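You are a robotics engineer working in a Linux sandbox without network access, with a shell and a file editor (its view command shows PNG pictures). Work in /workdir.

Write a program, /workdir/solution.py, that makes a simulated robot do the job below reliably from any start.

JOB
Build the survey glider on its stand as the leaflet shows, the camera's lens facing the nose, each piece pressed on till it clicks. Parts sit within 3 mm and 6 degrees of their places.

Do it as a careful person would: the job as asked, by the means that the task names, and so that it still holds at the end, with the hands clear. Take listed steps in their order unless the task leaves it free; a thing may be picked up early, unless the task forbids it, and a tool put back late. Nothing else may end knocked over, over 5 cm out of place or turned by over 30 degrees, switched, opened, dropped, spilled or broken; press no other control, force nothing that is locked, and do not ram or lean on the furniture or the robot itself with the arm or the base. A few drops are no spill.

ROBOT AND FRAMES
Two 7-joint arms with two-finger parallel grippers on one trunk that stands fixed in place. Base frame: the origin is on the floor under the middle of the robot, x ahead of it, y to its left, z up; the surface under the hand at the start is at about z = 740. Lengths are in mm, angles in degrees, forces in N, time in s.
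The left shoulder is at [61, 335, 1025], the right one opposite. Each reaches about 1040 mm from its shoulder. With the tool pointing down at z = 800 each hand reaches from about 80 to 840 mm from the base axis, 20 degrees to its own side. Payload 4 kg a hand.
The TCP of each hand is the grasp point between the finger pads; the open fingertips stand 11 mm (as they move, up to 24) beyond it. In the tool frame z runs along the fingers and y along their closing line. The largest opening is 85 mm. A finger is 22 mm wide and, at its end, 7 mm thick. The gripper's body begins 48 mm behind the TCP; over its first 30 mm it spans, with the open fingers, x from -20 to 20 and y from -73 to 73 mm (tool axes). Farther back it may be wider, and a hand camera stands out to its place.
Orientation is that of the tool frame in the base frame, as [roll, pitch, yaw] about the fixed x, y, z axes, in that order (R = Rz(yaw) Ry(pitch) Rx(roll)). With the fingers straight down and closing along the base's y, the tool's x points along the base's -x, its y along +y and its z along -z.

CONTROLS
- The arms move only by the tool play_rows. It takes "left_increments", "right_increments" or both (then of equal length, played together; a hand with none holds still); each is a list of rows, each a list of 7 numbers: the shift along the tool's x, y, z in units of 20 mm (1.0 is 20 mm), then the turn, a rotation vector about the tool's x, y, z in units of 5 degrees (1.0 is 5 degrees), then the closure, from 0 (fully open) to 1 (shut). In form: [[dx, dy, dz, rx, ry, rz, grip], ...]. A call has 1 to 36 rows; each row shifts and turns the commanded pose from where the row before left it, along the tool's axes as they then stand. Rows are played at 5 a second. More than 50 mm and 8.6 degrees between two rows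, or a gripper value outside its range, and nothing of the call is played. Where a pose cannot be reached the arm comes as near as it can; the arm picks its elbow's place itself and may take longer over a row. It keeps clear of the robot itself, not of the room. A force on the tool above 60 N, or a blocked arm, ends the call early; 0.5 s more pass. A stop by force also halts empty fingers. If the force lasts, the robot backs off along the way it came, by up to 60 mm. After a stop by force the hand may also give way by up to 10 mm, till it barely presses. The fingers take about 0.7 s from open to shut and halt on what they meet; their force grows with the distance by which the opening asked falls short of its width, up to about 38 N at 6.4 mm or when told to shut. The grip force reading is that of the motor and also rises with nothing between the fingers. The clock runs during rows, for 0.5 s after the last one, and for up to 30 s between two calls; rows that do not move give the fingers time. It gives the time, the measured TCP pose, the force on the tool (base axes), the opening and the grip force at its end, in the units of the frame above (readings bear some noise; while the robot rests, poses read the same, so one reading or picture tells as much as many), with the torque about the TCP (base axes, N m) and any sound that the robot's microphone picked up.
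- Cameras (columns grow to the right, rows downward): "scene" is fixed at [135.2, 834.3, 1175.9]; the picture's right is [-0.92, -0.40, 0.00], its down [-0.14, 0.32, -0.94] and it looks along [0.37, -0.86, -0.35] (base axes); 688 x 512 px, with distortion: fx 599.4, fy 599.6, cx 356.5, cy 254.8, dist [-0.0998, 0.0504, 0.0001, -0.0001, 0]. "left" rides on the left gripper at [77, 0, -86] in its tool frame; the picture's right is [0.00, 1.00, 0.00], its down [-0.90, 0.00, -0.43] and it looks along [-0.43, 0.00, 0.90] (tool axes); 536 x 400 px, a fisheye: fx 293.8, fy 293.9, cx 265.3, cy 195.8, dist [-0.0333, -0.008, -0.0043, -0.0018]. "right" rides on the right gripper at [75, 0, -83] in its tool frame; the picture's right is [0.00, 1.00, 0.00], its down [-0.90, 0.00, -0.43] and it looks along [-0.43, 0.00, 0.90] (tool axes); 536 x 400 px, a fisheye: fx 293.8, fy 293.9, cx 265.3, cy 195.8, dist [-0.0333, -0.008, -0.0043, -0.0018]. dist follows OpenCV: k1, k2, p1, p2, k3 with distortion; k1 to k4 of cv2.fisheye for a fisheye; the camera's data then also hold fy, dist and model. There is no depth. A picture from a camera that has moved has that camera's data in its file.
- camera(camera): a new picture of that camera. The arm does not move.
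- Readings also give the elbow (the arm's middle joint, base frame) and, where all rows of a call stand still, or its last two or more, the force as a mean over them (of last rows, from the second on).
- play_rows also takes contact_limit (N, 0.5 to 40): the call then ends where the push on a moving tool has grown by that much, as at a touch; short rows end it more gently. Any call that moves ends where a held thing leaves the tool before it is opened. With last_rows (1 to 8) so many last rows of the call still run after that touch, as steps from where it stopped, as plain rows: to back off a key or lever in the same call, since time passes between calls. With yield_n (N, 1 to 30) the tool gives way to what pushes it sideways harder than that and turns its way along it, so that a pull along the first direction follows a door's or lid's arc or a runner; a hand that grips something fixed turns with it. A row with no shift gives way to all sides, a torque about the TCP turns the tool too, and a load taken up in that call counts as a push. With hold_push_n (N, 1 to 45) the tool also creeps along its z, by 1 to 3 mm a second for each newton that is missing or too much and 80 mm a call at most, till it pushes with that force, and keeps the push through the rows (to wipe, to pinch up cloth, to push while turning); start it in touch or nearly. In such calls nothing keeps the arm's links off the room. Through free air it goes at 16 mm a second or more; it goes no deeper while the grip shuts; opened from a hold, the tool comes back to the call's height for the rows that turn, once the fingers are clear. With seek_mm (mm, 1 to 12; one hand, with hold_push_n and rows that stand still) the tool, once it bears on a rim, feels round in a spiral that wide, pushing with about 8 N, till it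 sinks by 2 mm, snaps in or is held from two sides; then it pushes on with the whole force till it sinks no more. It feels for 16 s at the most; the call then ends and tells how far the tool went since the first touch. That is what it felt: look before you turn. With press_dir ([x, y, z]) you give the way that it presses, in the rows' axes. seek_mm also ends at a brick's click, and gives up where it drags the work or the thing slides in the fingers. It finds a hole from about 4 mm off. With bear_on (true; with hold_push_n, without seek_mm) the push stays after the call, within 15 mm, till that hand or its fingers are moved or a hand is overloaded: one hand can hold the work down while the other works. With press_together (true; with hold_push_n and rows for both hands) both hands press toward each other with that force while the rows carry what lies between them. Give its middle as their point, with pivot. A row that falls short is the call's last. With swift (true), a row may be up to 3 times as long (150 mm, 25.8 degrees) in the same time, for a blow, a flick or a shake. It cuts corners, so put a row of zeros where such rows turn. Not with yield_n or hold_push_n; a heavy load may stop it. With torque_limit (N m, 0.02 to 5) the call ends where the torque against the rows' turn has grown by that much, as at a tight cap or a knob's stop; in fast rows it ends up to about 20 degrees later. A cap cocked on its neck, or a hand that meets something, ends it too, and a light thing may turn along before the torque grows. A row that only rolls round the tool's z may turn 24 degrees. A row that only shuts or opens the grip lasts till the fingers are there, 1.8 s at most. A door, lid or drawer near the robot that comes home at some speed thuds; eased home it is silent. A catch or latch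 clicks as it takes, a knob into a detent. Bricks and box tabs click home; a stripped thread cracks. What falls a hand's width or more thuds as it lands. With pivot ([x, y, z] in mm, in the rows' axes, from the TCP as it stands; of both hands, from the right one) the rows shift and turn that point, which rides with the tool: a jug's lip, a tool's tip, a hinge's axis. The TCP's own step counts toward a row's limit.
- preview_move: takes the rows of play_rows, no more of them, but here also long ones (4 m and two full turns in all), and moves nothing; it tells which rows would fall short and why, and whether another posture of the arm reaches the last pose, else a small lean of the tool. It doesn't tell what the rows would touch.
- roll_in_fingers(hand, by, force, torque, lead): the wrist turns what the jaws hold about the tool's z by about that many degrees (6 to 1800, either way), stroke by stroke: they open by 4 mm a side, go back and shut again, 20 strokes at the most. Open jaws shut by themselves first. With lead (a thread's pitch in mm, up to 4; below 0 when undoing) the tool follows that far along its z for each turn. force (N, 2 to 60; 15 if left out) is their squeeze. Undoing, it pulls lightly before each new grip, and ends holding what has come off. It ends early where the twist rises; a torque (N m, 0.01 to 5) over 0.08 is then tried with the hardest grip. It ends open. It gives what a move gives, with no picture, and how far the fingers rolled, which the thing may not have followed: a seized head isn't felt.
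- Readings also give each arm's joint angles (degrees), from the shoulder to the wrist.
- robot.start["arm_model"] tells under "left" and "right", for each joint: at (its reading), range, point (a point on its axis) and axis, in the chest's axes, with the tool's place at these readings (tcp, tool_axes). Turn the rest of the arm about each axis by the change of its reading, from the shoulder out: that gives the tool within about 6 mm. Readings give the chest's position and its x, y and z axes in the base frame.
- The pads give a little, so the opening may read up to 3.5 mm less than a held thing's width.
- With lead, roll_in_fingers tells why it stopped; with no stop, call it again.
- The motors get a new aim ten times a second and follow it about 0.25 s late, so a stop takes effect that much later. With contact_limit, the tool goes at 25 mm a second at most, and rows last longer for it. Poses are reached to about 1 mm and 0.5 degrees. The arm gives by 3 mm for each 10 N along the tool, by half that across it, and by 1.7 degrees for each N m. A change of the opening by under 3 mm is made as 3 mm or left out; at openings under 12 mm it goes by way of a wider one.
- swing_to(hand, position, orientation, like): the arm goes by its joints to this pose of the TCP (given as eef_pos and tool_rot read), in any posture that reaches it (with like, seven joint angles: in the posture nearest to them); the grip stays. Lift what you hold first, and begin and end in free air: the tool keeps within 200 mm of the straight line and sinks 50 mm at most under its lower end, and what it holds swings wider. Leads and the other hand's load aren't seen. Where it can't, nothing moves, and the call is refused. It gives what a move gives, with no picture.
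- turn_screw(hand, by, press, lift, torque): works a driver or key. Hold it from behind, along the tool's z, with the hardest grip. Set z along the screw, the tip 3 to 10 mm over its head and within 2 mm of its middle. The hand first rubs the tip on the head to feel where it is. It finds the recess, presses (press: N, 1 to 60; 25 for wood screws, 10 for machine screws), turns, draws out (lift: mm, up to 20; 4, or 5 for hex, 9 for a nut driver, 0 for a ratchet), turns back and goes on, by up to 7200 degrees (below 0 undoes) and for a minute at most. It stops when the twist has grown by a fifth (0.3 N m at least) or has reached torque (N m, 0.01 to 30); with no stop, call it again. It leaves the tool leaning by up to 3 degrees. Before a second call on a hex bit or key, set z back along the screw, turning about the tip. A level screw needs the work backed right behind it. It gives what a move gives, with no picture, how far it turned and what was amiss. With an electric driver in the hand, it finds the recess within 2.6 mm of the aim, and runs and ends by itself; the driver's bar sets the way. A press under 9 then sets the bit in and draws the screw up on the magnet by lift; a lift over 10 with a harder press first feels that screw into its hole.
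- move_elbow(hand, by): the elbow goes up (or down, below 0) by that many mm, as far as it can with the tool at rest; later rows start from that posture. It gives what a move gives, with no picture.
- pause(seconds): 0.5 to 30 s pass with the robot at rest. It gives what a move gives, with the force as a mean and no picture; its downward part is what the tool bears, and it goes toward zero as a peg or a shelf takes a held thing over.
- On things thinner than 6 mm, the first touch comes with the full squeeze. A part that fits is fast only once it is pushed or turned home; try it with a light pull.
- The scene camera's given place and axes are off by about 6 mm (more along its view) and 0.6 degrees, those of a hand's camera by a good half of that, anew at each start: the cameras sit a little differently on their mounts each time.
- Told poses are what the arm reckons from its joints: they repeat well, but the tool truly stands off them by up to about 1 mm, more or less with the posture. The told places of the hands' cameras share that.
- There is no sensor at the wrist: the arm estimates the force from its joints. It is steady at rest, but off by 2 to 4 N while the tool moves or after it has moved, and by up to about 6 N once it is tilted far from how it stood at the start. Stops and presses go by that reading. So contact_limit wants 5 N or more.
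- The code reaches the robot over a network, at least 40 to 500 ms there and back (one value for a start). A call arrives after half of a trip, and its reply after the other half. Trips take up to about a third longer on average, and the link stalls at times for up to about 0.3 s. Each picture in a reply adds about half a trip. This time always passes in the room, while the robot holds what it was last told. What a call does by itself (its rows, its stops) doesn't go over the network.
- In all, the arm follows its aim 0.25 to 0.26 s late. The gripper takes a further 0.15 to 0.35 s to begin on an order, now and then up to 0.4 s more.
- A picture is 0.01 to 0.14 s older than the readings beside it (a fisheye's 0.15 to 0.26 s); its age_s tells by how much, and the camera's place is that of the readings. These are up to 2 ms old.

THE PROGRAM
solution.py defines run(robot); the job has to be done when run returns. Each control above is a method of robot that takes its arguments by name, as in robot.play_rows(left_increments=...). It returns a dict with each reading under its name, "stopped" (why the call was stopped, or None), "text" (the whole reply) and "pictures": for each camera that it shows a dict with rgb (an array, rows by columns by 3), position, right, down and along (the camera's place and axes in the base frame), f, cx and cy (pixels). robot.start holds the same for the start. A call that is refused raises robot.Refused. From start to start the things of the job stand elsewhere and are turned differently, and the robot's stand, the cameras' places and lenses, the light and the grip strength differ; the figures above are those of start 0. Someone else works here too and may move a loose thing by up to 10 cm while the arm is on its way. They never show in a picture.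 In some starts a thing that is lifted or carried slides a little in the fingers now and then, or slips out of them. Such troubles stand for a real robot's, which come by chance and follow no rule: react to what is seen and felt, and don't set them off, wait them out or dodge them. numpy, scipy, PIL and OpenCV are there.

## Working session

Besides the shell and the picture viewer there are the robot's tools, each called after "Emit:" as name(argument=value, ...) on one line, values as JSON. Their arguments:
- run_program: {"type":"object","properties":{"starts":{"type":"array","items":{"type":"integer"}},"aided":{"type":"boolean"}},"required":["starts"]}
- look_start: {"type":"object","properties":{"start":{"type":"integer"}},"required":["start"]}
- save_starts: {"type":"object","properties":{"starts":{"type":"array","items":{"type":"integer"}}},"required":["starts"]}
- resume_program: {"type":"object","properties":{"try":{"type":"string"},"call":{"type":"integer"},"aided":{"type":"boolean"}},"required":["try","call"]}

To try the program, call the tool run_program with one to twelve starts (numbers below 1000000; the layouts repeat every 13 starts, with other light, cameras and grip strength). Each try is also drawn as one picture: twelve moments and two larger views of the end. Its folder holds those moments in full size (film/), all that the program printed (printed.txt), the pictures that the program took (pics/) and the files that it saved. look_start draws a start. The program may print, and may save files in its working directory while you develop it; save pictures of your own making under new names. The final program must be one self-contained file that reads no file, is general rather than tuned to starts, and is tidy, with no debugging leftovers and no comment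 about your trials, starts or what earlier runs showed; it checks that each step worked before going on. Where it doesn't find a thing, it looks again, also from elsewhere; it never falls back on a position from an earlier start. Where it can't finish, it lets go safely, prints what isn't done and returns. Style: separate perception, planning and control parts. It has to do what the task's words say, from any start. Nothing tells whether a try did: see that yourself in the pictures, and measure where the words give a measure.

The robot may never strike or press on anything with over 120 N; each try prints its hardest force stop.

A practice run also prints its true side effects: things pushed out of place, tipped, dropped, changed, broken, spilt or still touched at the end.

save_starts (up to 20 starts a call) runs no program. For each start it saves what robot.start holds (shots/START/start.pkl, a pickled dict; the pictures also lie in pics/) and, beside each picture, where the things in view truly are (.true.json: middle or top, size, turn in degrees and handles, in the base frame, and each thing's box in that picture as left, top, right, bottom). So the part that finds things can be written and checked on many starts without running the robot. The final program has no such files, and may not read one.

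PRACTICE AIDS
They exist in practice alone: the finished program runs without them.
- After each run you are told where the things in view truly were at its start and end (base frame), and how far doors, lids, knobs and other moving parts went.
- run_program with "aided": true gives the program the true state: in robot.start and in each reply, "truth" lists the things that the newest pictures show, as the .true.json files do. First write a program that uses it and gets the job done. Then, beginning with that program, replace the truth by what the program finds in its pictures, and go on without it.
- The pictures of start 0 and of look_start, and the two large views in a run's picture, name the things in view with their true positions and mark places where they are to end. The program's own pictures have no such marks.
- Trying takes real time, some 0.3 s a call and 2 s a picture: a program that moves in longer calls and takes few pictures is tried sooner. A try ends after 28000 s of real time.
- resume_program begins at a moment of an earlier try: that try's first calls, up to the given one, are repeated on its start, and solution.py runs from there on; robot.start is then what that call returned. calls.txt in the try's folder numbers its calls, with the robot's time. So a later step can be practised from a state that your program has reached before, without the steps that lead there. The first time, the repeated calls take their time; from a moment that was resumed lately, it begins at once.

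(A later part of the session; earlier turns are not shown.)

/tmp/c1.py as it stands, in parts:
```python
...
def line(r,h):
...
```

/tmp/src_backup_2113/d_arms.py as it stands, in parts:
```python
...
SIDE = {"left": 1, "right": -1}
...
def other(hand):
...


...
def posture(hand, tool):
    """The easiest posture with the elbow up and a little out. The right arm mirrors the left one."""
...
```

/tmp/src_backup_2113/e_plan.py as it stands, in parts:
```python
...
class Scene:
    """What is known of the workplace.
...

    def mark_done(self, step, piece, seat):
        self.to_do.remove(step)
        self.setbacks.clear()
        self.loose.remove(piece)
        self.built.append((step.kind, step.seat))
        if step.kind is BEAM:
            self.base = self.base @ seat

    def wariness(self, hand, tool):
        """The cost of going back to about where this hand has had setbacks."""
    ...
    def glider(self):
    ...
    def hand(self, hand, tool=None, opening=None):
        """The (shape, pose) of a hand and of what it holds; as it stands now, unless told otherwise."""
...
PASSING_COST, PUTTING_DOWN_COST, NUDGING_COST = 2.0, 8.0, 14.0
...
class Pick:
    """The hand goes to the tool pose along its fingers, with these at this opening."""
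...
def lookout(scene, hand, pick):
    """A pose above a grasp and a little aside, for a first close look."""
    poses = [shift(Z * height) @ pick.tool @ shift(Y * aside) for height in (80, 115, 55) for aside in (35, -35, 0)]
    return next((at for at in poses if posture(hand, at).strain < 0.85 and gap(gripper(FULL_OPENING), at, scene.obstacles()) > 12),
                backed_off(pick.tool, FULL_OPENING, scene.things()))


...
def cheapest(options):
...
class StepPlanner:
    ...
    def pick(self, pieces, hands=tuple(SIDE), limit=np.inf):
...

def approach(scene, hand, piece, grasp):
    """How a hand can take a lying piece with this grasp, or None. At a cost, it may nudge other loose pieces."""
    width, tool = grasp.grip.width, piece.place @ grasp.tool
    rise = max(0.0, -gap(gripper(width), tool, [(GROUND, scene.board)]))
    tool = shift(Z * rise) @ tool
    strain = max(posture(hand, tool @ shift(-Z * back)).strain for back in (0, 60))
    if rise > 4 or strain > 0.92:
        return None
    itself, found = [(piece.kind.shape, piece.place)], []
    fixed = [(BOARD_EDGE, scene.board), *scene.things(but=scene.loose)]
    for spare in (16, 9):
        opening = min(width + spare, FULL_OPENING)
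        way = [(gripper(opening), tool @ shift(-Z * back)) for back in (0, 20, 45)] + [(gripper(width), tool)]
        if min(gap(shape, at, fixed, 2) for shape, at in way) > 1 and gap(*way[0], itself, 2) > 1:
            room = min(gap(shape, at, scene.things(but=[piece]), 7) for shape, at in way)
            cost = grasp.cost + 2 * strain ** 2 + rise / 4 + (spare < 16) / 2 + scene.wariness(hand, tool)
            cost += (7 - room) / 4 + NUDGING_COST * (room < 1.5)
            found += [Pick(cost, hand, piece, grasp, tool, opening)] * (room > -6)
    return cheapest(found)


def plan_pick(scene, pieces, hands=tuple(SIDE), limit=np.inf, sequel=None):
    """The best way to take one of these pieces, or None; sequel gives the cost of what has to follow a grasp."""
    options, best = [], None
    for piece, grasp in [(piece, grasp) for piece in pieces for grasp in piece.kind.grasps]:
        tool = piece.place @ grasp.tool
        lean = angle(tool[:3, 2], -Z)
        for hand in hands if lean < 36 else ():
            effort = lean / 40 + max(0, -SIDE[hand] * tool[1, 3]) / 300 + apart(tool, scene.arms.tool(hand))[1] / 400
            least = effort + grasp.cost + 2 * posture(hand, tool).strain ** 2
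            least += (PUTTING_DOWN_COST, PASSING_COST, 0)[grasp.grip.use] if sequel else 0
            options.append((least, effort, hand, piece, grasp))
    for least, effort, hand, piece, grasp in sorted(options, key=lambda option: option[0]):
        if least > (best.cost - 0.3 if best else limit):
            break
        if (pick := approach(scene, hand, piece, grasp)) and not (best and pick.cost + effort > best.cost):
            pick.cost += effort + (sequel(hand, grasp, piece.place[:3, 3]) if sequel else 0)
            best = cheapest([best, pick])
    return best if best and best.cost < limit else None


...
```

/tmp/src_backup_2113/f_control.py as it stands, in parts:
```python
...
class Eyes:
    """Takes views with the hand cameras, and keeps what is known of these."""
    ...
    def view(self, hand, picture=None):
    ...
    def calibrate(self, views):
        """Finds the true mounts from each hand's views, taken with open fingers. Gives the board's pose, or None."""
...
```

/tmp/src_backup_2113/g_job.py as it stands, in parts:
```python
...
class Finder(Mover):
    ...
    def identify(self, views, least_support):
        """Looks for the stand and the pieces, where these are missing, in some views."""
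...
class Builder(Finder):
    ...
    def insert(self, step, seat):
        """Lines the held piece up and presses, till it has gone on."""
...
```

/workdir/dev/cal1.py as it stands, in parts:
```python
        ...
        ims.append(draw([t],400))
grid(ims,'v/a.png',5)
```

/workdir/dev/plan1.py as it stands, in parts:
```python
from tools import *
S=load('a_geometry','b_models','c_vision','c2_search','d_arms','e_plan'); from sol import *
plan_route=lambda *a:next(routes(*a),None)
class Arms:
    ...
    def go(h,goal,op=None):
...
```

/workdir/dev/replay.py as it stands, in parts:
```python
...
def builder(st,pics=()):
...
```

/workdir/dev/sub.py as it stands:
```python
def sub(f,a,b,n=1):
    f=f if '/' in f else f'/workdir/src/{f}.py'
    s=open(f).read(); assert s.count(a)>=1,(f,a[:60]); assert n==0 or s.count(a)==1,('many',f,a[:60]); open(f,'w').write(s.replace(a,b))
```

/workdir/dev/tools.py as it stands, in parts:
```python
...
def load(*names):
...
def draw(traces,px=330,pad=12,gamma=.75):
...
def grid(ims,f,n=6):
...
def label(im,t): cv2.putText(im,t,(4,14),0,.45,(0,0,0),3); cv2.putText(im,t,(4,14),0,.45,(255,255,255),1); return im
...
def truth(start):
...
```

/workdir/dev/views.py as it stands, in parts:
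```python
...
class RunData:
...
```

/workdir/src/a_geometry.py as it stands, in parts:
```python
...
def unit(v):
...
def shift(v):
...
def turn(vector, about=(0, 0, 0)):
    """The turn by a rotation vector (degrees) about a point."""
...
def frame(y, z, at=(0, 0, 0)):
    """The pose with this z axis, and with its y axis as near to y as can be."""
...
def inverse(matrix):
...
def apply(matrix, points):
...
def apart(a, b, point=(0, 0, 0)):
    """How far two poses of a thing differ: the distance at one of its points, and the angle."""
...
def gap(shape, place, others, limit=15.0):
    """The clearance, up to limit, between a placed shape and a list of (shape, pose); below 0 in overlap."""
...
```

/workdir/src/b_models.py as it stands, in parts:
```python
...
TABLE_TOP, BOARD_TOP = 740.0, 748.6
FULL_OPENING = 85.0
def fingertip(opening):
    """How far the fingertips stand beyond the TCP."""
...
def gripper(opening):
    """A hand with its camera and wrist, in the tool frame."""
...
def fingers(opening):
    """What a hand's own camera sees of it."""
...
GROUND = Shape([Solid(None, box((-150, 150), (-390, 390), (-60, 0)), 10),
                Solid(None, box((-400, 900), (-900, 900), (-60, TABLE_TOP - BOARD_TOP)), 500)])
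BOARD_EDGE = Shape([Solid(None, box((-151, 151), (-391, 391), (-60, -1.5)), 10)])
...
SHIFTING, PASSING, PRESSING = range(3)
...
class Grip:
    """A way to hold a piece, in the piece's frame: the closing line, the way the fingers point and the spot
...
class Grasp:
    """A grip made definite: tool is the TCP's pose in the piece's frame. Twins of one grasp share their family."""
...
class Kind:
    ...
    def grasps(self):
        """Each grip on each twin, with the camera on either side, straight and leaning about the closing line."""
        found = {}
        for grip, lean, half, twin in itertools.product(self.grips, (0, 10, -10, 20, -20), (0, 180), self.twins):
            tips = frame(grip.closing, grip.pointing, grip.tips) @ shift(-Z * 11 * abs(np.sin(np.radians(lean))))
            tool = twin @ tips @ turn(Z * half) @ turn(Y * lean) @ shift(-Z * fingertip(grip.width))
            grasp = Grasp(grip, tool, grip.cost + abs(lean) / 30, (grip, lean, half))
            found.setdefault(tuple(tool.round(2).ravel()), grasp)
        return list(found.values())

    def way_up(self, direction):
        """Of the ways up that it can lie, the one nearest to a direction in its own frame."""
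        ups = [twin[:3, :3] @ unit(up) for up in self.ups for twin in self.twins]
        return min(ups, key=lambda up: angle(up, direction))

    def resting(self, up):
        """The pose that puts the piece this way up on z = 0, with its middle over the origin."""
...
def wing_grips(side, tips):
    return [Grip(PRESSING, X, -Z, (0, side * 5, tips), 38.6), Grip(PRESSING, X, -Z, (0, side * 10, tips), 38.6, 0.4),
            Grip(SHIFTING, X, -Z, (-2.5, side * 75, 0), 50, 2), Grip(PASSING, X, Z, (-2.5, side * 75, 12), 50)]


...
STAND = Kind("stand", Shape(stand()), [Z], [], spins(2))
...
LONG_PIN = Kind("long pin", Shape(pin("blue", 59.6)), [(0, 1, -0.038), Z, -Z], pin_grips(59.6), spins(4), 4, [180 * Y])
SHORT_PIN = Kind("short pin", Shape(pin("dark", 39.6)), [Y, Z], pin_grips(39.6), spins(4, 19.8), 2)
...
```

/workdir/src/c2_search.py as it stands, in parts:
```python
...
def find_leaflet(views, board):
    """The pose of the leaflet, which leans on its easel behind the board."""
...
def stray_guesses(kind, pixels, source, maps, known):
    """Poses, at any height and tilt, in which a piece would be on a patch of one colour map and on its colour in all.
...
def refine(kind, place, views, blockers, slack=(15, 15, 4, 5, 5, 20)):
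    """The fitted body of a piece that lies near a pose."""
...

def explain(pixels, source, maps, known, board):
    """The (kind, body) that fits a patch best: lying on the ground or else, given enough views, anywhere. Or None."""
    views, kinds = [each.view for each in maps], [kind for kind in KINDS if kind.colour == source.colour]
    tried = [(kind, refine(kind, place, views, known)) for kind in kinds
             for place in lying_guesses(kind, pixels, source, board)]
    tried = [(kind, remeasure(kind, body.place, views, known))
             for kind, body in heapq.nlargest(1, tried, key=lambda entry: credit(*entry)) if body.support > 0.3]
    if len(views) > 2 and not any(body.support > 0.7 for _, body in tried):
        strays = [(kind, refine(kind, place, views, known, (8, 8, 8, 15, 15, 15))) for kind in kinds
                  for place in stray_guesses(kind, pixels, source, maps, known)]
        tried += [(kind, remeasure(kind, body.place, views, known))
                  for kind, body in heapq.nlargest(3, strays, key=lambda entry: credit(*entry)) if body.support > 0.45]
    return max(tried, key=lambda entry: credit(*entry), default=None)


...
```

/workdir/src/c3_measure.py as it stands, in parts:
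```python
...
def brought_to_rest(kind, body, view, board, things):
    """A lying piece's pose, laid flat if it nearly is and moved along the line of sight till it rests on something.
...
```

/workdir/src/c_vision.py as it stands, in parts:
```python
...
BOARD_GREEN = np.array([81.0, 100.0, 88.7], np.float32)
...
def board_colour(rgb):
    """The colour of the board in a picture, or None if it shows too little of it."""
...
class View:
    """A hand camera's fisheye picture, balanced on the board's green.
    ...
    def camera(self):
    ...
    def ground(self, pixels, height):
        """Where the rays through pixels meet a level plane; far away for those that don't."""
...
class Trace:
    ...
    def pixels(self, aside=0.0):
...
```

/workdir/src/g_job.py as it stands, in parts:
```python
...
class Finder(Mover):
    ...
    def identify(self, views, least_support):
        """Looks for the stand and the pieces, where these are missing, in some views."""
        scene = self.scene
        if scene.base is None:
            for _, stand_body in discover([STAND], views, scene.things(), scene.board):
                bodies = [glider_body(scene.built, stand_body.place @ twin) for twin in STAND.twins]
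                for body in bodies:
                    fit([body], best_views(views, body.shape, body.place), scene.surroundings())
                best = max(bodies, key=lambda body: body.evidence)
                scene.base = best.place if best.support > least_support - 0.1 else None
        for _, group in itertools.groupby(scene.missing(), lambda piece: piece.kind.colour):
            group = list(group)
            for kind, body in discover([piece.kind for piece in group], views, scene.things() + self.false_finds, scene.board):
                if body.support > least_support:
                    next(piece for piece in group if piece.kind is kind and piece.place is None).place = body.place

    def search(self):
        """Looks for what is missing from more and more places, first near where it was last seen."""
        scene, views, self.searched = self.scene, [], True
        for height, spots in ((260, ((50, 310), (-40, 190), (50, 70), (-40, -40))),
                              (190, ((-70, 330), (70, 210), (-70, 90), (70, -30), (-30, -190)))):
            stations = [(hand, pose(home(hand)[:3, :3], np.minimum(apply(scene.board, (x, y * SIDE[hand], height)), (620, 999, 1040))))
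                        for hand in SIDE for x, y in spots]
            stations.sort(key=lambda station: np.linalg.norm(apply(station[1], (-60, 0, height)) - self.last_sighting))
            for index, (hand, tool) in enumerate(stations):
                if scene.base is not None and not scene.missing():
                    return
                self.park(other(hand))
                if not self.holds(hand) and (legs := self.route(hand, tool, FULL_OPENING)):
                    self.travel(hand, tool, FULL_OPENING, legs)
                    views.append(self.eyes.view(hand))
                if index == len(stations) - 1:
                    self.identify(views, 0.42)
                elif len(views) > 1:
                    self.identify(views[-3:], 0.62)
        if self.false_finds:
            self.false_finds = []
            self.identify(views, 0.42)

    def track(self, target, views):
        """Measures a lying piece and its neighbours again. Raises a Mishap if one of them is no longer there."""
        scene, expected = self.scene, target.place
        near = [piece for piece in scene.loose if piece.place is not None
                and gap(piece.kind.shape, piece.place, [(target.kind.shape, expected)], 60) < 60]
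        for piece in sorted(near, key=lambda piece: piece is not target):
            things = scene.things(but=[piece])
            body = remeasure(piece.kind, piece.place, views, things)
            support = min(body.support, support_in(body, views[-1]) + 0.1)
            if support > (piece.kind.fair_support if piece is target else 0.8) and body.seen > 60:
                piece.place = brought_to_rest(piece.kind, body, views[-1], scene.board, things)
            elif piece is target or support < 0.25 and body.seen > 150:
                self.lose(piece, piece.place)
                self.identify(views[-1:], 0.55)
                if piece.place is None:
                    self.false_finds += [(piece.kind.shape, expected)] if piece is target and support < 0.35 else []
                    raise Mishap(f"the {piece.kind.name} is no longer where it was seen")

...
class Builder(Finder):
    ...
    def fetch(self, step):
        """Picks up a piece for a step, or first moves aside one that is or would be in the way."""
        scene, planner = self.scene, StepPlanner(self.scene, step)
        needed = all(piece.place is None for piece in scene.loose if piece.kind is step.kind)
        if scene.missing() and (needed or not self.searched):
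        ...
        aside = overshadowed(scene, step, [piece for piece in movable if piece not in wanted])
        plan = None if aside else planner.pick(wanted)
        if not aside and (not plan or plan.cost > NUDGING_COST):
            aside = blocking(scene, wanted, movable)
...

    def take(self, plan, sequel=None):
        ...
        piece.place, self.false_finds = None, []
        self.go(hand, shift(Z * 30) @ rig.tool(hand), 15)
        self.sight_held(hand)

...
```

```bash
cd /workdir; python3 - <<'EOF'
import sys; sys.path.insert(0,'dev')
from sub import sub
sub('c2_search','''        strays = [(kind, refine(kind, place, views, known, (8, 8, 8, 15, 15, 15))) for kind in kinds
                  for place in stray_guesses(kind, pixels, source, maps, known)]
''','''        spot = source.view.ground(pixels.mean(0), BOARD_TOP)
        near = heapq.nsmallest(6, maps, key=lambda each: np.linalg.norm(each.view.eye - spot))
        strays = [(kind, refine(kind, place, views, known, (8, 8, 8, 15, 15, 15))) for kind in kinds
                  for place in stray_guesses(kind, pixels, source, near, known)]
        strays = [(kind, body) for kind, body in strays if is_borne(kind.shape, body.place, known, board)]
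''')
sub('c2_search','''def explain(''','''def is_borne(shape, place, known, board):
    """Whether a placed shape neither floats nor is sunk in the ground."""
    height = gap(shape, place, [(GROUND, board)])
    return height > -5 and min(height, gap(shape, place, known)) < 7


def explain(''')
sub('b_models','''        """Each grip on each twin, with the camera on either side, straight and leaning about the closing line."""
        found = {}
        for grip, lean, half, twin in itertools.product(self.grips, (0, 10, -10, 20, -20), (0, 180), self.twins):
            tips = frame(grip.closing, grip.pointing, grip.tips) @ shift(-Z * 11 * abs(np.sin(np.radians(lean))))
            tool = twin @ tips @ turn(Z * half) @ turn(Y * lean) @ shift(-Z * fingertip(grip.width))
            grasp = Grasp(grip, tool, grip.cost + abs(lean) / 30, (grip, lean, half))
            found.setdefault(tuple(tool.round(2).ravel()), grasp)
        return list(found.values())
''','''        """Each grip on each twin, with the camera on either side, straight and leaning about the closing line.

        Those that lean far are only good for getting a piece out from under something.
        """
        leaning = [(grip, lean) for grip in self.grips for lean in (0, 10, -10, 20, -20)]
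        leaning += [(replace(grip, use=SHIFTING, cost=grip.cost + 1), lean) for grip in self.grips
                    for lean in (32, -32, 44, -44)]
        found = {}
        for (grip, lean), half, twin in itertools.product(leaning, (0, 180), self.twins):
            tips = frame(grip.closing, grip.pointing, grip.tips) @ shift(-Z * 11 * abs(np.sin(np.radians(lean))))
            tool = twin @ tips @ turn(Z * half) @ turn(Y * lean) @ shift(-Z * fingertip(grip.width))
            grasp = Grasp(grip, tool, grip.cost + abs(lean) / 30, (grip, lean, half))
            found.setdefault(tuple(tool.round(2).ravel()), grasp)
        return list(found.values())
''')
sub('b_models','''            Grip(SHIFTING, X, -Z, (-2.5, side * 75, 0), 50, 2), Grip(PASSING, X, Z, (-2.5, side * 75, 12), 50)]''',
'''            Grip(SHIFTING, X, -Z, (-2.5, side * 75, 0), 50, 2), Grip(PASSING, X, Z, (-2.5, side * 75, 12), 50),
            Grip(SHIFTING, X, -Z, (-4.5, side * 130, 0), 44, 3), Grip(PASSING, X, Z, (-4.5, side * 130, 12), 44, 2)]''')
s=open('src/e_plan.py').read()
a=s.index('def approach('); b=s.index('def plan_pick(')
s=s[:a]+'''def approach(scene, hand, piece, grasp):
    """How a hand can take a lying piece with this grasp, or None.

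    At a cost, the fingers may grip higher up to stay above what lies beside it, or nudge other loose pieces.
    """
    width, planned, itself = grasp.grip.width, piece.place @ grasp.tool, [(piece.kind.shape, piece.place)]
    strain = max(posture(hand, planned @ shift(-Z * back)).strain for back in (0, 60))
    sunk = max(0.0, -gap(gripper(width), planned, [(GROUND, scene.board)]))
    if sunk > 4 or strain > 0.92:
        return None
    fixed, found = [(BOARD_EDGE, scene.board), *scene.things(but=scene.loose)], []
    for rise in (0, 3, 7.5):
        tool = shift(Z * (sunk + rise)) @ planned
        if rise and (any(pick.cost < NUDGING_COST for pick in found)
                     or gap(gripper(width - 1), tool @ shift(-3 * Z), itself) > 0):
            break
        for spare in (16, 9):
            opening = min(width + spare, FULL_OPENING)
            way = [(gripper(opening), tool @ shift(-Z * back)) for back in (0, 20, 45)] + [(gripper(width), tool)]
            if all(gap(shape, at, fixed, 2) > 1 for shape, at in way) and gap(*way[0], itself, 2) > 1:
                room = min(gap(shape, at, scene.things(but=[piece]), 7) for shape, at in way)
                cost = grasp.cost + 2 * strain ** 2 + sunk / 4 + rise / 2 + (spare < 16) / 2
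                cost += scene.wariness(hand, tool) + (7 - room) / 4 + NUDGING_COST * (room < 1.5)
                found += [Pick(cost, hand, piece, grasp, tool, opening)] * (room > -6)
    return cheapest(found)


def way_out(scene, hand):
    """Where to take a piece that has just been gripped so that it comes clear in a straight line; up if it can."""
    tool, things = scene.arms.tool(hand), scene.things()
    back = unit(-tool[:3, 2] * [1, 1, 0])
    ways = [30 * Z, 45 * Z, 60 * Z, *[height * Z + far * back for far in (45, 80) for height in (25, 8)]]
    for way in ways:
        rooms = np.array([[gap(shape, place, things, 5) for shape, place in scene.hand(hand, shift(share * way) @ tool)]
                          for share in np.linspace(0, 1, 7)])
        if (rooms > np.minimum(rooms[0], 2) - 1.5).all() and (rooms[-1] > 4).all():
            return shift(way) @ tool
    return shift(ways[0]) @ tool


'''+s[b:]
open('src/e_plan.py','w').write(s)
sub('e_plan','''        for hand in hands if lean < 36 else ():
            effort = lean / 40 + max(0, -SIDE[hand] * tool[1, 3]) / 300 + apart(tool, scene.arms.tool(hand))[1] / 400
''','''        for hand in hands if lean < 50 else ():
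            effort = lean / 40 + 4 * (lean > 36) + max(0, -SIDE[hand] * tool[1, 3]) / 300
            effort += apart(tool, scene.arms.tool(hand))[1] / 400
''')
sub('e_plan','''    poses = [shift(Z * height) @ pick.tool @ shift(Y * aside) for height in (80, 115, 55) for aside in (35, -35, 0)]''',
'''    poses = [pick.tool @ shift((0, aside, -back)) for back in (80, 115, 55) for aside in (35, -35, 0)]''')
sub('g_job','''        self.go(hand, shift(Z * 30) @ rig.tool(hand), 15)
''','''        self.go(hand, way_out(scene, hand), 15)
''')
sub('g_job','''self.identify(views[-3:], 0.62)''','''self.identify(views[-5:], 0.62)''')
sub('g_job','''        plan = None if aside else planner.pick(wanted)
''','''        fallen = [piece for piece in wanted if gap(piece.kind.shape, piece.place, scene.glider()) < 3]
        plan = None if aside else planner.pick(fallen) or planner.pick(wanted)
''')
sub('e_plan','''    def mark_done(''','''    def locate(self, piece, place):
        """Notes where a piece is. A pin, being round, is taken to be rolled so that its grips come out best."""
        upright = abs(place[2, 2]) > 0.9 and self.base is not None
        rolled = frame(self.base[:3, 1] if upright else Z, place[:3, 2], place[:3, 3])
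        piece.place = rolled if piece.kind in (LONG_PIN, SHORT_PIN) else place

    def mark_done(''')
sub('g_job','''next(piece for piece in group if piece.kind is kind and piece.place is None).place = body.place''','''scene.locate(next(piece for piece in group if piece.kind is kind and piece.place is None), body.place)''')
sub('g_job','''piece.place = brought_to_rest(piece.kind, body, views[-1], scene.board, things)''','''scene.locate(piece, brought_to_rest(piece.kind, body, views[-1], scene.board, things))''')
EOF
cat dev/surv.py; cat dev/plan1.py
```

```text
"""surv.py RUN...: replays the survey"""
from views import *
class F0:
    def __init__(s,r): s.start=r
for run in sys.argv[1:]:
    R=RunData(run); st=int(R.d.split('start')[-1]); T=truth(st); t0=time.time()
    R.st={**R.st,'mount':dict(R.st['told']),'hold':None}; vs=[R.view(n) for n in sorted(R.pics)[:8]]
    for h in SIDE:
        p=json.load(open(f'{R.d}/pics/000_{h}.json')); p['rgb']=np.array(Image.open(f'{R.d}/pics/000_{h}.png').convert('RGB')); tool=Eyes.camera(p)@inverse(R.st['told'][h]); g=board_colour(p['rgb'])
        v=View(p,tool,R.st['told'][h],BOARD_GREEN if g is None else g,[(fingers(85),tool)]); v.hand=h; vs.insert(0,v)
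    b=builder(R.st); sc=b.scene=Scene(b.rig); V={h:[v for v in vs if v.hand==h] for h in SIDE}
    sc.board=b.eyes.calibrate(V); sc.leaflet=find_leaflet(vs,sc.board); b.identify(V['left']+V['right'],.42); line=''
    for p in sc.loose:
        if p.place is None: line+=f' | {p.kind.name[:6]} MISSING'; continue
        k=p.kind; c=apply(p.place,k.shape.centre); e=min((c-t['centre'] for t in T if t['name']==k.name),key=np.linalg.norm); body=refine(k,p.place,vs,sc.things(but=[p]))
        usual=min(angle(p.place[2,:3]@tw[:3,:3],k.ups[0]) for tw in k.twins)<45
        riv=max([refine(k,p.place@turn(v,k.shape.centre),vs,sc.things(but=[p])).evidence for v in k.mix_ups],default=None)
        line+=f" | {k.name[:3]} {np.linalg.norm(e):.0f} {body.support:.2f}{'' if usual else ' UP%s'%p.place[2,:3].round()}{'' if riv is None else ' m%.0f'%(body.evidence-riv)}"
    print(run,f'{time.time()-t0:.0f}s',sc.base is not None,line,flush=True)
from tools import *
S=load('a_geometry','b_models','c_vision','c2_search','d_arms','e_plan'); from sol import *
plan_route=lambda *a:next(routes(*a),None)
class Arms:
    def __init__(s): s.t={h:home(h) for h in SIDE}; s.o={h:85 for h in SIDE}; s.q={}
    def tool(s,h): return s.t[h]
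    def opening(s,h): return s.o[h]
    def joints(s,h):
        if h not in s.q or s.q[h][0] is not s.t[h]: s.q[h]=(s.t[h],posture(h,s.t[h]).joints)
        return s.q[h][1]
mount=pose(frame(np.array([-.9,0,-.43]),np.array([-.43,0,.9]))[:3,:3],(77,0,-86))
def g2s(g): return f"g{g.family[0].tips if 1 else ''}{'XYZ'[np.abs(g.grip.closing).argmax()]} l{g.family[1]}"
for st in map(int,sys.argv[1:]):
    board,leaf,res=pickle.load(open(f'v/det{st}.pkl','rb')); arms=Arms(); sc=Scene(arms); sc.board,sc.leaflet=board,leaf
    for n,p in res:
        if n=='stand': sc.base=p@shift(Z*POST_HEIGHT)
        else: [q for q in sc.loose if q.kind.name==n and q.place is None][0].place=p
    print('== start',st); moved=[]
    def go(h,goal,op=None):
        global line
        t=time.time(); r=plan_route(sc,h,goal,max(arms.o[h],op or 0))
        if r is None and not (sc.hold and sc.hold.hand!=h) and apart(arms.t[other(h)],home(other(h)))[0]>5: line+=' park'; go(other(h),home(other(h))); r=plan_route(sc,h,goal,max(arms.o[h],op or 0))
        if r is None and apart(arms.t[h],home(h))[0]>5: line+=' SELFPARK'+str(plan_route(sc,h,home(h),85) is not None); arms.t[h]=home(h); r=plan_route(sc,h,goal,max(arms.o[h],op or 0))
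        if r is None and os.environ.get('WHY'):
            q=arms.joints(h); print('WHY',h,'goal',goal[:3,3].round(),goal[:3,2].round(2),posture(h,goal).joints.round(),round(posture(h,goal).strain,2),'touch',arms_touch({h:goal,other(h):arms.t[other(h)]}))
            for T in between(arms.t[h],goal,20,6)[1:]:
                q2=follow(h,q,[T]); print('   ',None if q2 is None else q2.round(),round(min(gap(s_,p_,sc.obstacles()+sc.hand(other(h))) for s_,p_ in sc.hand(h,T,max(arms.o[h],op or 0)))),arms_touch({h:T,other(h):arms.t[other(h)]}))
                if q2 is None: break
                q=q2
        0; line+=f" [{'NONE' if r is None else len(r)}{'L' if r and any(abs(l)>180 for _,l in r) else ''}{' %.0fs'%(time.time()-t) if time.time()-t>2 else ''}]"; arms.t[h]=goal; arms.o[h]=op or arms.o[h]
    for step in STEPS:
        t0=time.time(); line=f'{step.name[:18]:18}'
        for it in range(12):
            pl=StepPlanner(sc,step)
            if os.environ.get('DBG') and os.environ['DBG'] in step.name: exec(open('dev/dbg2.py').read())
            if not sc.hold:
                mine=[q for q in sc.loose if q.kind is step.kind]; p=pl.pick(mine); aside=overshadowed(sc,step,[q for q in sc.loose if q not in mine and q not in moved])
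                if not aside and (not p or p.cost>NUDGING_COST): aside=blocking(sc,mine,[q for q in sc.loose if q not in moved])
                if aside: p=plan_pick(sc,[aside]); moved.append(aside); line+=' ASIDE '+aside.kind.name
                if not p: line+=' NO PICK'; break
                line+=f" pick {p.hand[0]} {g2s(p.grasp)} c{p.cost:.1f}"; go(other(p.hand),home(other(p.hand)),85); go(p.hand,backed_off(p.tool,p.opening,sc.things()),p.opening)
                sc.hold=Hold(p.hand,p.piece,inverse(p.tool)@p.piece.place,p.grasp.grip); p.piece.place=None; arms.t[p.hand]=shift(Z*35)@p.tool; arms.o[p.hand]=p.grasp.grip.width; continue
            H=sc.hold; h=H.hand
            if not aside and H.grip.use==PRESSING and (s:=pl.seating(h,H.inside,H.grip.width)):
                tool=sc.base@s.seat@inverse(H.inside); line+=f" seat {h[0]} c{s.cost:.1f}"; SIDE[other(h)]*(arms.t[other(h)]-tool)[1,3]<40 and go(other(h),home(other(h))); go(h,shift(Z*(step.stroke+15))@tool)
                v=next(viewpoints(sc,other(h),mount,apply(sc.base@s.seat,Z*(step.stroke+8)),apply(arms.t[h],mount[:3,3])),None)
                if v is None: line+=' NO VIEW'
                else: line+=f" v{posture(other(h),v).strain:.1f}"; go(other(h),v,85)
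                if step.kind is BEAM: sc.base=sc.base@s.seat
                sc.to_do.remove(step); sc.built.append((step.kind,step.seat)); sc.loose.remove(H.piece); sc.hold=None; arms.t[h]=shift(Z*70)@tool; arms.o[h]=H.grip.width+10; go(other(h),home(other(h))); break
            if not aside and H.grip.use and (m:=pl.meeting(h,H.inside,H.grip.width,arms.t[h][:3,3])):
                line+=f" meet {g2s(m.grasp)} c{m.cost:.1f} z{m.place[2,3]:.0f}"; go(h,m.place@inverse(H.inside)); go(other(h),m.place@m.grasp.tool@shift(-Z*65),m.grasp.grip.width+14)
                arms.t[other(h)]=m.place@m.grasp.tool; arms.o[other(h)]=m.grasp.grip.width; arms.t[h]=arms.t[h]@shift(-Z*60); arms.o[h]=H.grip.width+12; sc.hold=Hold(other(h),H.piece,inverse(m.grasp.tool),m.grasp.grip); continue
            _p=StepPlanner.pick
            def pp(self,pcs,*a,**k):
                r=_p(self,pcs,*a,**k)
                if r is None and os.environ.get('PD'): print('fail',pcs[0].place.round(2)[:3].tolist(),(lambda q:q and (q.cost,g2s(q.grasp)))(_p(self,pcs)))
                return r
            StepPlanner.pick=pp; r=plan_put_down(sc); StepPlanner.pick=_p; line+=' PUTDOWN' 
            if r is None: line+=' NONE'; break
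            go(h,shift(Z*25)@r@inverse(H.inside)); H.piece.place=r; sc.hold=None
        import re
        if os.environ.get('ALL') or re.search(r'NO|SELF|PUT|c([5-9]|\d\d)\.|l-?[12]0|\ds\]',line) or time.time()-t0>6: print(line,f'({time.time()-t0:.0f}s)',flush=True)
```

```bash
cd /workdir/dev; sed -i 's/^def truth(start):\n//' tools.py; (cd /workdir; PYTHONPATH=dev OMP_NUM_THREADS=1 python3 dev/surv.py 020_start26 020_start28 020_start29 020_start30 020_start31 020_start32 020_start33 > /tmp/s1.txt 2>&1 & PYTHONPATH=dev OMP_NUM_THREADS=1 python3 dev/surv.py 020_start34 020_start35 020_start36 021_start23 021_start38 021_start41 021_start27 > /tmp/s2.txt 2>&1; wait); cat /tmp/s1.txt /tmp/s2.txt | cut -c1-330
```

```text
Traceback (most recent call last):
  File "/workdir/dev/surv.py", line 2, in <module>
    from views import *
  File "/workdir/dev/views.py", line 1, in <module>
    from replay import *
  File "/workdir/dev/replay.py", line 2, in <module>
    from tools import *
  File "/workdir/dev/tools.py", line 3, in <module>
    import numpy as np, cv2
ModuleNotFoundError: No module named 'cv2'
Traceback (most recent call last):
  File "/workdir/dev/surv.py", line 2, in <module>
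    from views import *
  File "/workdir/dev/views.py", line 1, in <module>
    from replay import *
  File "/workdir/dev/replay.py", line 2, in <module>
    from tools import *
  File "/workdir/dev/tools.py", line 3, in <module>
    import numpy as np, cv2
ModuleNotFoundError: No module named 'cv2'
```

```bash
cd /workdir; echo $PYTHONPATH; (OMP_NUM_THREADS=1 python3 dev/surv.py 020_start26 020_start28 020_start29 020_start30 020_start31 020_start32 020_start33 > /tmp/s1.txt 2>&1 & OMP_NUM_THREADS=1 python3 dev/surv.py 020_start34 020_start35 020_start36 021_start23 021_start38 021_start41 021_start27 > /tmp/s2.txt 2>&1; wait); cat /tmp/s1.txt /tmp/s2.txt | cut -c1-330
```

```text
020_start26 40s True  | gre 2 0.82 | red 1 0.89 | tai 2 0.88 m57 | bea 2 0.65 m179 | fin 2 0.87 | win 2 0.81 | cam 2 0.84 m66 | can 2 0.80 | lon 1 0.84 m9 | lon 1 0.85 m-0 | lon 2 0.71 m12 | lon 2 0.82 m6 | sho 3 0.78 | sho 2 0.70
020_start28 29s True  | gre 1 0.87 | red 2 0.89 | tai 1 0.86 m76 | bea 1 0.70 m154 | fin 1 0.83 | win 1 0.90 | cam 2 0.83 m51 | can 1 0.81 | lon 1 0.82 m0 | lon 4 0.80 m9 | lon 1 0.80 m6 | lon 1 0.72 m4 | sho 1 0.82 | sho 1 0.80
020_start29 29s True  | gre 3 0.85 | red 2 0.89 | tai 2 0.82 m24 | bea 1 0.75 m229 | fin 1 0.93 | win 2 0.77 | cam 2 0.91 m86 | can 1 0.77 | lon 1 0.67 m4 | lon 1 0.72 m4 | lon 2 0.82 m-2 | lon 1 0.63 m4 | sho 3 0.90 | sho 1 0.84
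020_start30 38s True  | gre 2 0.87 | red 1 0.88 | tai 1 0.87 m62 | bea 2 0.68 m247 | fin 2 0.80 | win 2 0.80 | cam 1 0.81 m52 | can 2 0.85 | lon 2 0.76 m5 | lon 1 0.91 m9 | lon 1 0.84 m9 | lon 1 0.91 m10 | sho 2 0.83 | sho 2 0.91
020_start31 108s True  | gre 0 0.89 | red 1 0.89 | tai 2 0.87 m30 | bea 1 0.75 m187 | fin 2 0.86 | win 1 0.95 | cam 1 0.86 m84 | can 1 0.79 | lon 1 0.90 m7 | lon 2 0.73 m3 | lon 2 0.77 UP[ 0. -0. -1.] m4 | lon 3 0.92 m4 | sho 1 0.93 | sho 71 0.60
Traceback (most recent call last):
  File "/workdir/dev/surv.py", line 6, in <module>
    R=RunData(run); st=int(R.d.split('start')[-1]); T=truth(st); t0=time.time()
  File "/workdir/dev/views.py", line 6, in __init__
    s.reads=[r for n,k,r in records(s.d+'/calls.pkl')]; s.times={int(l.split()[0]):float(l.split()[1]) for l in open(s.d+'/calls.txt') if l.split()[0].isdigit()}
                                                                                                                ~~~~^^^^^^^^^^^^^^^^^^
FileNotFoundError: [Errno 2] No such file or directory: '/workdir/runs/020_start32/calls.txt'
020_start34 31s True  | gre 1 0.90 | red 1 0.93 | tai 1 0.94 m62 | bea 0 0.76 m248 | fin 1 0.91 | win 1 0.90 | cam 1 0.90 m117 | can 1 0.85 | lon 0 0.79 m10 | lon 1 0.80 m4 | lon 1 0.81 m5 | lon 4 0.81 UP[0. 0. 1.] m21 | sho 1 0.84 | sho 2 0.89
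020_start35 37s True  | gre 2 0.89 | red 1 0.87 | tai 1 0.87 m61 | bea 2 0.72 m136 | fin 1 0.87 | win 1 0.85 | cam 2 0.78 m80 | can 2 0.85 | lon 1 0.80 m7 | lon 2 0.82 m13 | lon 2 0.71 m5 | lon 2 0.73 m5 | sho 1 0.93 | sho 401 0.77
020_start36 127s True  | gre 2 0.88 | red 1 0.89 | tai 1 0.90 m50 | bea 0 0.68 m174 | fin 1 0.87 | win 2 0.84 | cam 2 0.79 m68 | can 3 0.80 | lon 1 0.77 m7 | lon 1 0.86 m3 | lon 4 0.71 m-4 | lon 1 0.73 m7 | sho 2 0.75 | sho 2 0.88
021_start23 127s True  | gre 1 0.87 | red 2 0.91 | tai 1 0.92 m52 | bea 2 0.68 m145 | fin 1 0.81 | win 1 0.84 | cam 1 0.83 m89 | can 1 0.80 | lon 1 0.82 m10 | lon 2 0.92 m-2 | lon 3 0.81 m5 | lon 4 0.77 m1 | sho 2 0.82 | sho 247 0.86
021_start38 29s True  | gre 2 0.87 | red 1 0.91 | tai 1 0.90 m51 | bea 1 0.76 m149 | fin 2 0.90 | win 1 0.86 | cam 1 0.83 m49 | can 2 0.75 | lon 1 0.77 m4 | lon 2 0.73 m6 | lon 2 0.79 m12 | lon 2 0.84 m5 | sho 4 0.68 | sho 1 0.85
021_start41 32s True  | gre 1 0.85 | red 1 0.94 | tai 1 0.93 m73 | bea 2 0.80 m220 | fin 1 0.79 | win 2 0.88 | cam 2 0.86 m63 | can 1 0.89 | lon 1 0.86 m4 | lon 2 0.90 m7 | lon 1 0.84 m5 | lon 2 0.93 m5 | sho 1 0.89 | sho 2 0.71
021_start27 26s True  | gre 2 0.89 | red 2 0.89 | tai 1 0.89 m61 | bea 2 0.72 m143 | fin 2 0.93 | win 2 0.89 | cam 1 0.80 m114 | can 4 0.78 | lon 2 0.79 m11 | lon 1 0.84 m9 | lon 2 0.67 m7 | lon 3 0.80 m13 | sho 1 0.77 | sho 1 0.82
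```

```bash
cd /workdir; for r in 020_start31 020_start35 020_start36 021_start23; do echo $r; grep -E 'found (short|long)' runs/$r/log.txt | head -8; done; python3 - <<'EOF'
import sys; sys.path.insert(0,'dev')
from tools import *
for s in (31,35,36,23): print(s,[(t['name'][:5],t['centre']) for t in truth(s) if 'pin' in t['name']])
EOF
```

```text
020_start31
  35.9   found long pin [441.0, -251.8, 755.3] [-0.03  1.   -0.01]
  35.9   found long pin [375.2, -454.0, 757.2] [-0.01  1.    0.01]
  35.9   found long pin [337.7, -362.2, 807.6] [ 0.01 -0.04 -1.  ]
  35.9   found long pin [261.9, -265.7, 744.7] [-0.    1.   -0.01]
  35.9   found short pin [378.5, -241.5, 754.9] [0. 1. 0.]
  35.9   found short pin [573.6, -454.9, 742.9] [-0.01  1.   -0.  ]
 437.6   not found short pin  
 446.0   found short pin [316.4, -403.5, 754.4] [0.   1.   0.02]
020_start35
  40.7   found long pin [376.6, -380.0, 757.7] [-0.01  1.   -0.06]
  40.7   found long pin [411.6, -250.4, 757.7] [-0.    1.   -0.06]
  40.7   found long pin [381.2, -252.2, 755.6] [-0.03  1.   -0.03]
  40.7   found long pin [301.0, 58.3, 755.6] [-0.04  1.   -0.05]
  40.7   found short pin [437.8, -392.9, 755.8] [0.02 1.   0.01]
  40.7   found short pin [289.6, -394.0, 753.9] [-0.    1.    0.02]
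020_start36
  44.2   found long pin [419.7, -410.0, 756.6] [ 0.    1.   -0.04]
  44.2   found long pin [244.9, -90.7, 756.4] [-0.01  1.   -0.  ]
  44.2   found long pin [348.1, -413.1, 755.4] [ 0.    1.   -0.09]
  44.2   found long pin [328.5, -443.6, 751.4] [-0.    1.   -0.07]
  44.2   found short pin [331.1, -247.3, 753.3] [0.01 1.   0.05]
  44.2   found short pin [317.5, -360.4, 754.4] [-0.    1.    0.04]
 378.1   found long pin [364.1, -576.0, 745.4] [ 0.    1.   -0.04]
021_start23
  44.8   found long pin [419.1, -409.3, 757.3] [ 0.01  1.   -0.03]
  44.8   found long pin [244.6, -90.8, 755.0] [ 0.02  1.   -0.02]
  44.8   found long pin [346.9, -412.1, 757.0] [ 0.    0.99 -0.11]
  44.8   found long pin [328.4, -441.4, 754.9] [-0.    0.99 -0.11]
  44.8   found short pin [331.5, -246.6, 754.0] [-0.01  1.    0.02]
  44.8   found short pin [316.9, -361.2, 753.8] [-0.01  1.    0.01]
 255.5   found long pin [370.8, -142.7, 750.9] [-0.02 -0.    1.  ]
 385.0   found long pin [362.8, -530.5, 743.2] [-0.    1.   -0.02]
31 [('long ', [265.0, -235.0, 747.0]), ('long ', [352.0, -436.0, 756.0]), ('long ', [460.0, -229.0, 756.0]), ('long ', [338.0, -360.0, 779.0]), ('short', [384.0, -222.0, 756.0]), ('short', [335.0, -395.0, 756.0])]
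35 [('long ', [331.0, 51.0, 756.0]), ('long ', [409.0, -238.0, 756.0]), ('long ', [361.0, -354.0, 756.0]), ('long ', [422.0, -278.0, 756.0]), ('short', [443.0, -373.0, 756.0]), ('short', [308.0, -382.0, 756.0])]
36 [('long ', [263.0, -68.0, 756.0]), ('long ', [410.0, -381.0, 756.0]), ('long ', [336.0, -438.0, 756.0]), ('long ', [299.0, -458.0, 753.0]), ('short', [324.0, -341.0, 756.0]), ('short', [351.0, -253.0, 756.0])]
23 [('long ', [263.0, -68.0, 756.0]), ('long ', [410.0, -381.0, 756.0]), ('long ', [336.0, -438.0, 756.0]), ('long ', [299.0, -458.0, 753.0]), ('short', [324.0, -341.0, 756.0]), ('short', [351.0, -253.0, 756.0])]
```

```bash
cd /workdir; cat > dev/surv2.py <<'EOF'
"""surv2.py RUN: replays the survey, verbose"""
from views import *
import sol
ims=[]
_e=sol.explain; _sg=sol.stray_guesses; used=[0]
def sg(*a):
    r=_sg(*a); used[0]+=len(r); return r
def ex(pixels,source,maps,known,board):
    t=time.time(); used[0]=0; r=_e(pixels,source,maps,known,board)
    if source.colour=='dark' or time.time()-t>3 or used[0]:
        print(source.colour,len(pixels),source.view.ground(pixels.mean(0),756).round(),'strays',used[0],r and (r[0].name,round(r[1].support,2),round(r[1].seen),round(r[1].evidence),apply(r[1].place,r[0].shape.centre).round(),r[1].place[2,:3].round(2)),f'{time.time()-t:.1f}s')
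        if r and r[1].support>.6 and used[0]: ims.extend(label(draw([t],200,30),f'{r[1].support:.2f}') for t in r[1].traces[:2])
    return r
sol.explain=ex; sol.stray_guesses=sg
for run in sys.argv[1:]:
    R=RunData(run); st=int(R.d.split('start')[-1]); T=truth(st); t0=time.time()
    R.st={**R.st,'mount':dict(R.st['told']),'hold':None}; vs=[R.view(n) for n in sorted(R.pics)[:8]]
    P={h:json.load(open(f'{R.d}/pics/000_{h}.json')) for h in SIDE}; tools={h:Eyes.camera(P[h])@inverse(R.st['told'][h]) for h in SIDE}
    for h in SIDE:
        p=P[h]; p['rgb']=np.array(Image.open(f'{R.d}/pics/000_{h}.png').convert('RGB')); tool=tools[h]; g=board_colour(p['rgb'])
        v=View(p,tool,R.st['told'][h],BOARD_GREEN if g is None else g,[(fingers(85),tool),(gripper(85),tools[other(h)])]); v.hand=h; vs.insert(0,v)
    b=builder(R.st); sc=b.scene=Scene(b.rig); V={h:[v for v in vs if v.hand==h] for h in SIDE}
    sc.board=b.eyes.calibrate(V); sc.leaflet=find_leaflet(vs,sc.board); b.identify(V['left']+V['right'],.42); print(run,f'{time.time()-t0:.0f}s')
if ims: grid(ims,'/workdir/v/a.png',6)
EOF
python3 dev/surv2.py 020_start35 021_start23
```

```text
grey 310 [ 442. -376.  756.] strays 6 None 1.1s
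grey 82 [ 333. -261.  756.] strays 2 None 0.7s
grey 45 [411.  70. 756.] strays 6 None 1.0s
grey 43 [431.  70. 756.] strays 5 None 1.0s
grey 5590 [575. 311. 756.] strays 6 ('stand', 0.55, 514, 104, array([632., 726., 784.]), array([ 0.04, -0.48,  0.87])) 1.7s
grey 45 [ 335. -222.  756.] strays 6 None 1.0s
grey 5571 [ 553. -287.  756.] strays 6 ('stand', 0.36, 542, 7, array([ 226., -548.,  776.]), array([-0.02,  0.07,  1.  ])) 2.0s
white 79 [ 333. -262.  756.] strays 1 None 1.6s
white 41 [ 335. -223.  756.] strays 1 None 1.7s
dark 304 [ 442. -375.  756.] strays 0 ('short pin', 0.93, 286, 167, array([ 442., -374.,  756.]), array([0.02, 1.  , 0.01])) 0.2s
dark 254 [557.  14. 756.] strays 0 ('short pin', 0.77, 123, 51, array([573.,   6., 754.]), array([ 0.  ,  1.  , -0.01])) 0.3s
020_start35 31s
grey 3342 [ 424. -270.  756.] strays 6 None 1.5s
grey 5915 [ 498. -261.  756.] strays 6 ('stand', 0.6, 1743, 431, array([408., -60., 783.]), array([ 0.01, -0.01,  1.  ])) 2.0s
grey 10965 [411. -59. 756.] strays 6 ('stand', 0.6, 1741, 429, array([408., -60., 783.]), array([-0.  ,  0.01,  1.  ])) 2.0s
grey 5278 [494. 187. 756.] strays 6 None 1.5s
grey 40 [413.  24. 756.] strays 5 None 1.0s
grey 42 [360.  58. 756.] strays 6 None 1.0s
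grey 350 [296.  70. 756.] strays 6 None 0.9s
grey 67 [322.  79. 756.] strays 2 None 0.8s
grey 105 [417.  21. 756.] strays 4 None 1.1s
grey 49 [364.  60. 756.] strays 1 None 0.8s
grey 44 [269.  98. 756.] strays 6 None 0.9s
grey 92 [372.  40. 756.] strays 1 None 0.8s
grey 4515 [ 498. -255.  756.] strays 6 ('stand', 0.6, 1741, 429, array([408., -60., 783.]), array([-0.  ,  0.01,  1.  ])) 1.8s
grey 2605 [ 423. -261.  756.] strays 6 None 1.5s
grey 94 [414.  46. 756.] strays 3 None 1.0s
grey 87 [372.  39. 756.] strays 6 None 1.3s
grey 40 [298.  69. 756.] strays 6 None 1.1s
grey 8995 [410. -60. 756.] strays 6 ('stand', 0.6, 1741, 428, array([408., -60., 783.]), array([-0.01,  0.01,  1.  ])) 2.0s
grey 230 [ 350. -255.  756.] strays 3 None 1.0s
grey 4109 [497. 179. 756.] strays 6 ('stand', 0.6, 1743, 429, array([408., -60., 783.]), array([ 0.01, -0.01,  1.  ])) 2.0s
grey 45 [448. 322. 756.] strays 2 None 0.7s
grey 76 [327.  79. 756.] strays 6 None 1.0s
grey 145 [252. 209. 756.] strays 6 None 0.9s
grey 196 [ 350. -254.  756.] strays 3 None 1.0s
grey 101 [312.  88. 756.] strays 6 None 1.0s
grey 45 [547. 250. 756.] strays 6 None 1.1s
grey 3468 [ 500. -244.  756.] strays 6 ('stand', 0.6, 1739, 428, array([408., -60., 783.]), array([-0.  ,  0.01,  1.  ])) 1.9s
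grey 192 [ 322. -343.  756.] strays 6 None 1.1s
grey 45 [315. 250. 756.] strays 3 None 0.7s
grey 233 [ 321. -344.  756.] strays 6 None 1.1s
grey 48 [311.  65. 756.] strays 6 None 1.0s
grey 43 [305.  83. 756.] strays 6 None 1.0s
grey 649 [ 268. -275.  756.] strays 6 None 1.8s
grey 63 [529. 320. 756.] strays 6 None 1.1s
grey 1404 [ 421. -254.  756.] strays 6 ('stand', 0.6, 1743, 430, array([408., -60., 783.]), array([ 0.  , -0.01,  1.  ])) 1.9s
grey 92 [ 266. -224.  756.] strays 4 None 0.9s
grey 79 [491.  90. 756.] strays 6 None 1.7s
grey 41 [ 265. -297.  756.] strays 6 None 1.0s
grey 54 [263. 313. 756.] strays 6 None 1.0s
grey 4571 [ 501. -271.  756.] strays 6 None 2.0s
grey 2956 [496. 235. 756.] strays 6 None 1.6s
grey 1696 [495. 129. 756.] strays 6 None 1.6s
grey 42 [ 546. -193.  756.] strays 6 None 1.4s
grey 5492 [405. -83. 756.] strays 6 None 1.7s
grey 196 [ 502. -165.  756.] strays 6 None 1.3s
grey 58 [ 264. -361.  756.] strays 6 None 1.2s
grey 43 [ 613. -534.  756.] strays 3 None 0.9s
grey 40 [ 493. -556.  756.] strays 2 None 0.8s
grey 58 [ 195. -268.  756.] strays 6 None 1.1s
grey 41 [ 301. -441.  756.] strays 6 None 1.3s
grey 138 [405.  58. 756.] strays 6 None 1.3s
grey 47 [ 265. -351.  756.] strays 6 None 1.1s
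grey 93 [ 292. -434.  756.] strays 6 None 1.2s
grey 287 [206. 186. 756.] strays 6 None 1.0s
grey 7515 [187. -20. 756.] strays 6 ('stand', 0.42, 1737, 126, array([400., -59., 785.]), array([-0.  , -0.01,  1.  ])) 1.7s
grey 7685 [188.  13. 756.] strays 6 ('stand', 0.42, 1740, 120, array([400., -59., 785.]), array([0., 0., 1.])) 1.6s
grey 7524 [190. 206. 756.] strays 6 None 1.6s
grey 8047 [ 191. -221.  756.] strays 6 None 1.7s
grey 375 [ 173. -270.  756.] strays 6 None 1.0s
grey 204 [168. 335. 756.] strays 6 None 1.0s
grey 3608 [273. 361. 756.] strays 6 None 1.1s
grey 4069 [194. 304. 756.] strays 6 None 1.3s
grey 5868 [ 200. -365.  756.] strays 6 ('stand', 0.31, 757, -33, array([ 173., -411.,  773.]), array([ 0.03, -0.  ,  1.  ])) 1.6s
grey 5170 [199. 117. 756.] strays 6 ('stand', 0.39, 1729, 74, array([379., -59., 784.]), array([-0.01,  0.01,  1.  ])) 1.7s
grey 5247 [ 199. -118.  756.] strays 6 ('stand', 0.6, 1741, 429, array([408., -60., 783.]), array([ 0.01, -0.01,  1.  ])) 1.7s
grey 77 [307. 330. 756.] strays 6 None 1.0s
grey 41 [ 619. -542.  756.] strays 1 None 0.9s
grey 124 [268. 364. 756.] strays 6 None 1.0s
red 2865 [345.  64. 756.] strays 9 ('beam', 0.68, 1670, 831, array([335.,  71., 760.]), array([-0.01, -0.02,  1.  ])) 7.6s
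dark 52 [511. -76. 756.] strays 6 None 0.9s
dark 62 [514. -76. 756.] strays 0 None 0.0s
dark 205 [294.  69. 756.] strays 6 None 1.4s
dark 62 [413.  22. 756.] strays 6 None 0.9s
dark 54 [371.  38. 756.] strays 6 None 0.9s
dark 230 [ 350. -255.  756.] strays 0 ('short pin', 0.81, 298, 139, array([ 350., -254.,  754.]), array([-0.01,  1.  ,  0.02])) 0.1s
dark 971 [434. -99. 756.] strays 0 ('short pin', 0.8, 106, 47, array([524., -77., 752.]), array([-0.,  1., -0.])) 0.3s
021_start23 120s
```

```bash
cd /workdir; python3 - <<'EOF'
import sys; sys.path.insert(0,'dev')
from sub import sub
sub('c2_search','''    if len(views) > 2 and not any(body.support > 0.7 for _, body in tried):''','''    if len(views) > 2 and kinds != [STAND] and not any(body.support > 0.7 for _, body in tried):''')
sub('/workdir/dev/surv2.py',"if r and r[1].support>.6 and used[0]: ims.extend(label(draw([t],200,30),f'{r[1].support:.2f}') for t in r[1].traces[:2])","if r and r[1].support>.6 and source.colour=='dark' and r[1].seen<200: ims.extend(label(draw([t],300,50),f'{r[1].support:.2f}') for t in r[1].traces[:4]); print('gap',gap(r[0].shape,r[1].place,known)); ims.append(cv2.resize(np.dstack([source.alike*255,source.alike*source.free*255,np.clip(source.view.rgb[...,1]*1.5,0,255)]).astype(np.uint8),(300,300)))")
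sub('/workdir/dev/surv2.py',"a.png',6)","a.png',5)")
EOF
python3 dev/surv2.py 020_start35 021_start23
```

```text
white 79 [ 333. -262.  756.] strays 1 None 1.7s
white 41 [ 335. -223.  756.] strays 1 None 1.8s
dark 304 [ 442. -375.  756.] strays 0 ('short pin', 0.93, 286, 167, array([ 442., -374.,  756.]), array([0.02, 1.  , 0.01])) 0.1s
dark 254 [557.  14. 756.] strays 0 ('short pin', 0.77, 123, 51, array([573.,   6., 754.]), array([ 0.  ,  1.  , -0.01])) 0.3s
gap -4.357771235326657
020_start35 23s
red 2865 [345.  64. 756.] strays 9 ('beam', 0.68, 1670, 831, array([335.,  71., 760.]), array([-0.01, -0.02,  1.  ])) 8.3s
dark 52 [511. -76. 756.] strays 6 None 0.9s
dark 62 [514. -76. 756.] strays 0 None 0.0s
dark 205 [294.  69. 756.] strays 6 None 1.4s
dark 62 [413.  22. 756.] strays 6 None 0.9s
dark 54 [371.  38. 756.] strays 6 None 0.9s
dark 230 [ 350. -255.  756.] strays 0 ('short pin', 0.81, 298, 139, array([ 350., -254.,  754.]), array([-0.01,  1.  ,  0.02])) 0.1s
dark 971 [434. -99. 756.] strays 0 ('short pin', 0.8, 106, 47, array([524., -77., 752.]), array([-0.,  1., -0.])) 0.3s
gap -4.280239065561451
021_start23 38s
```

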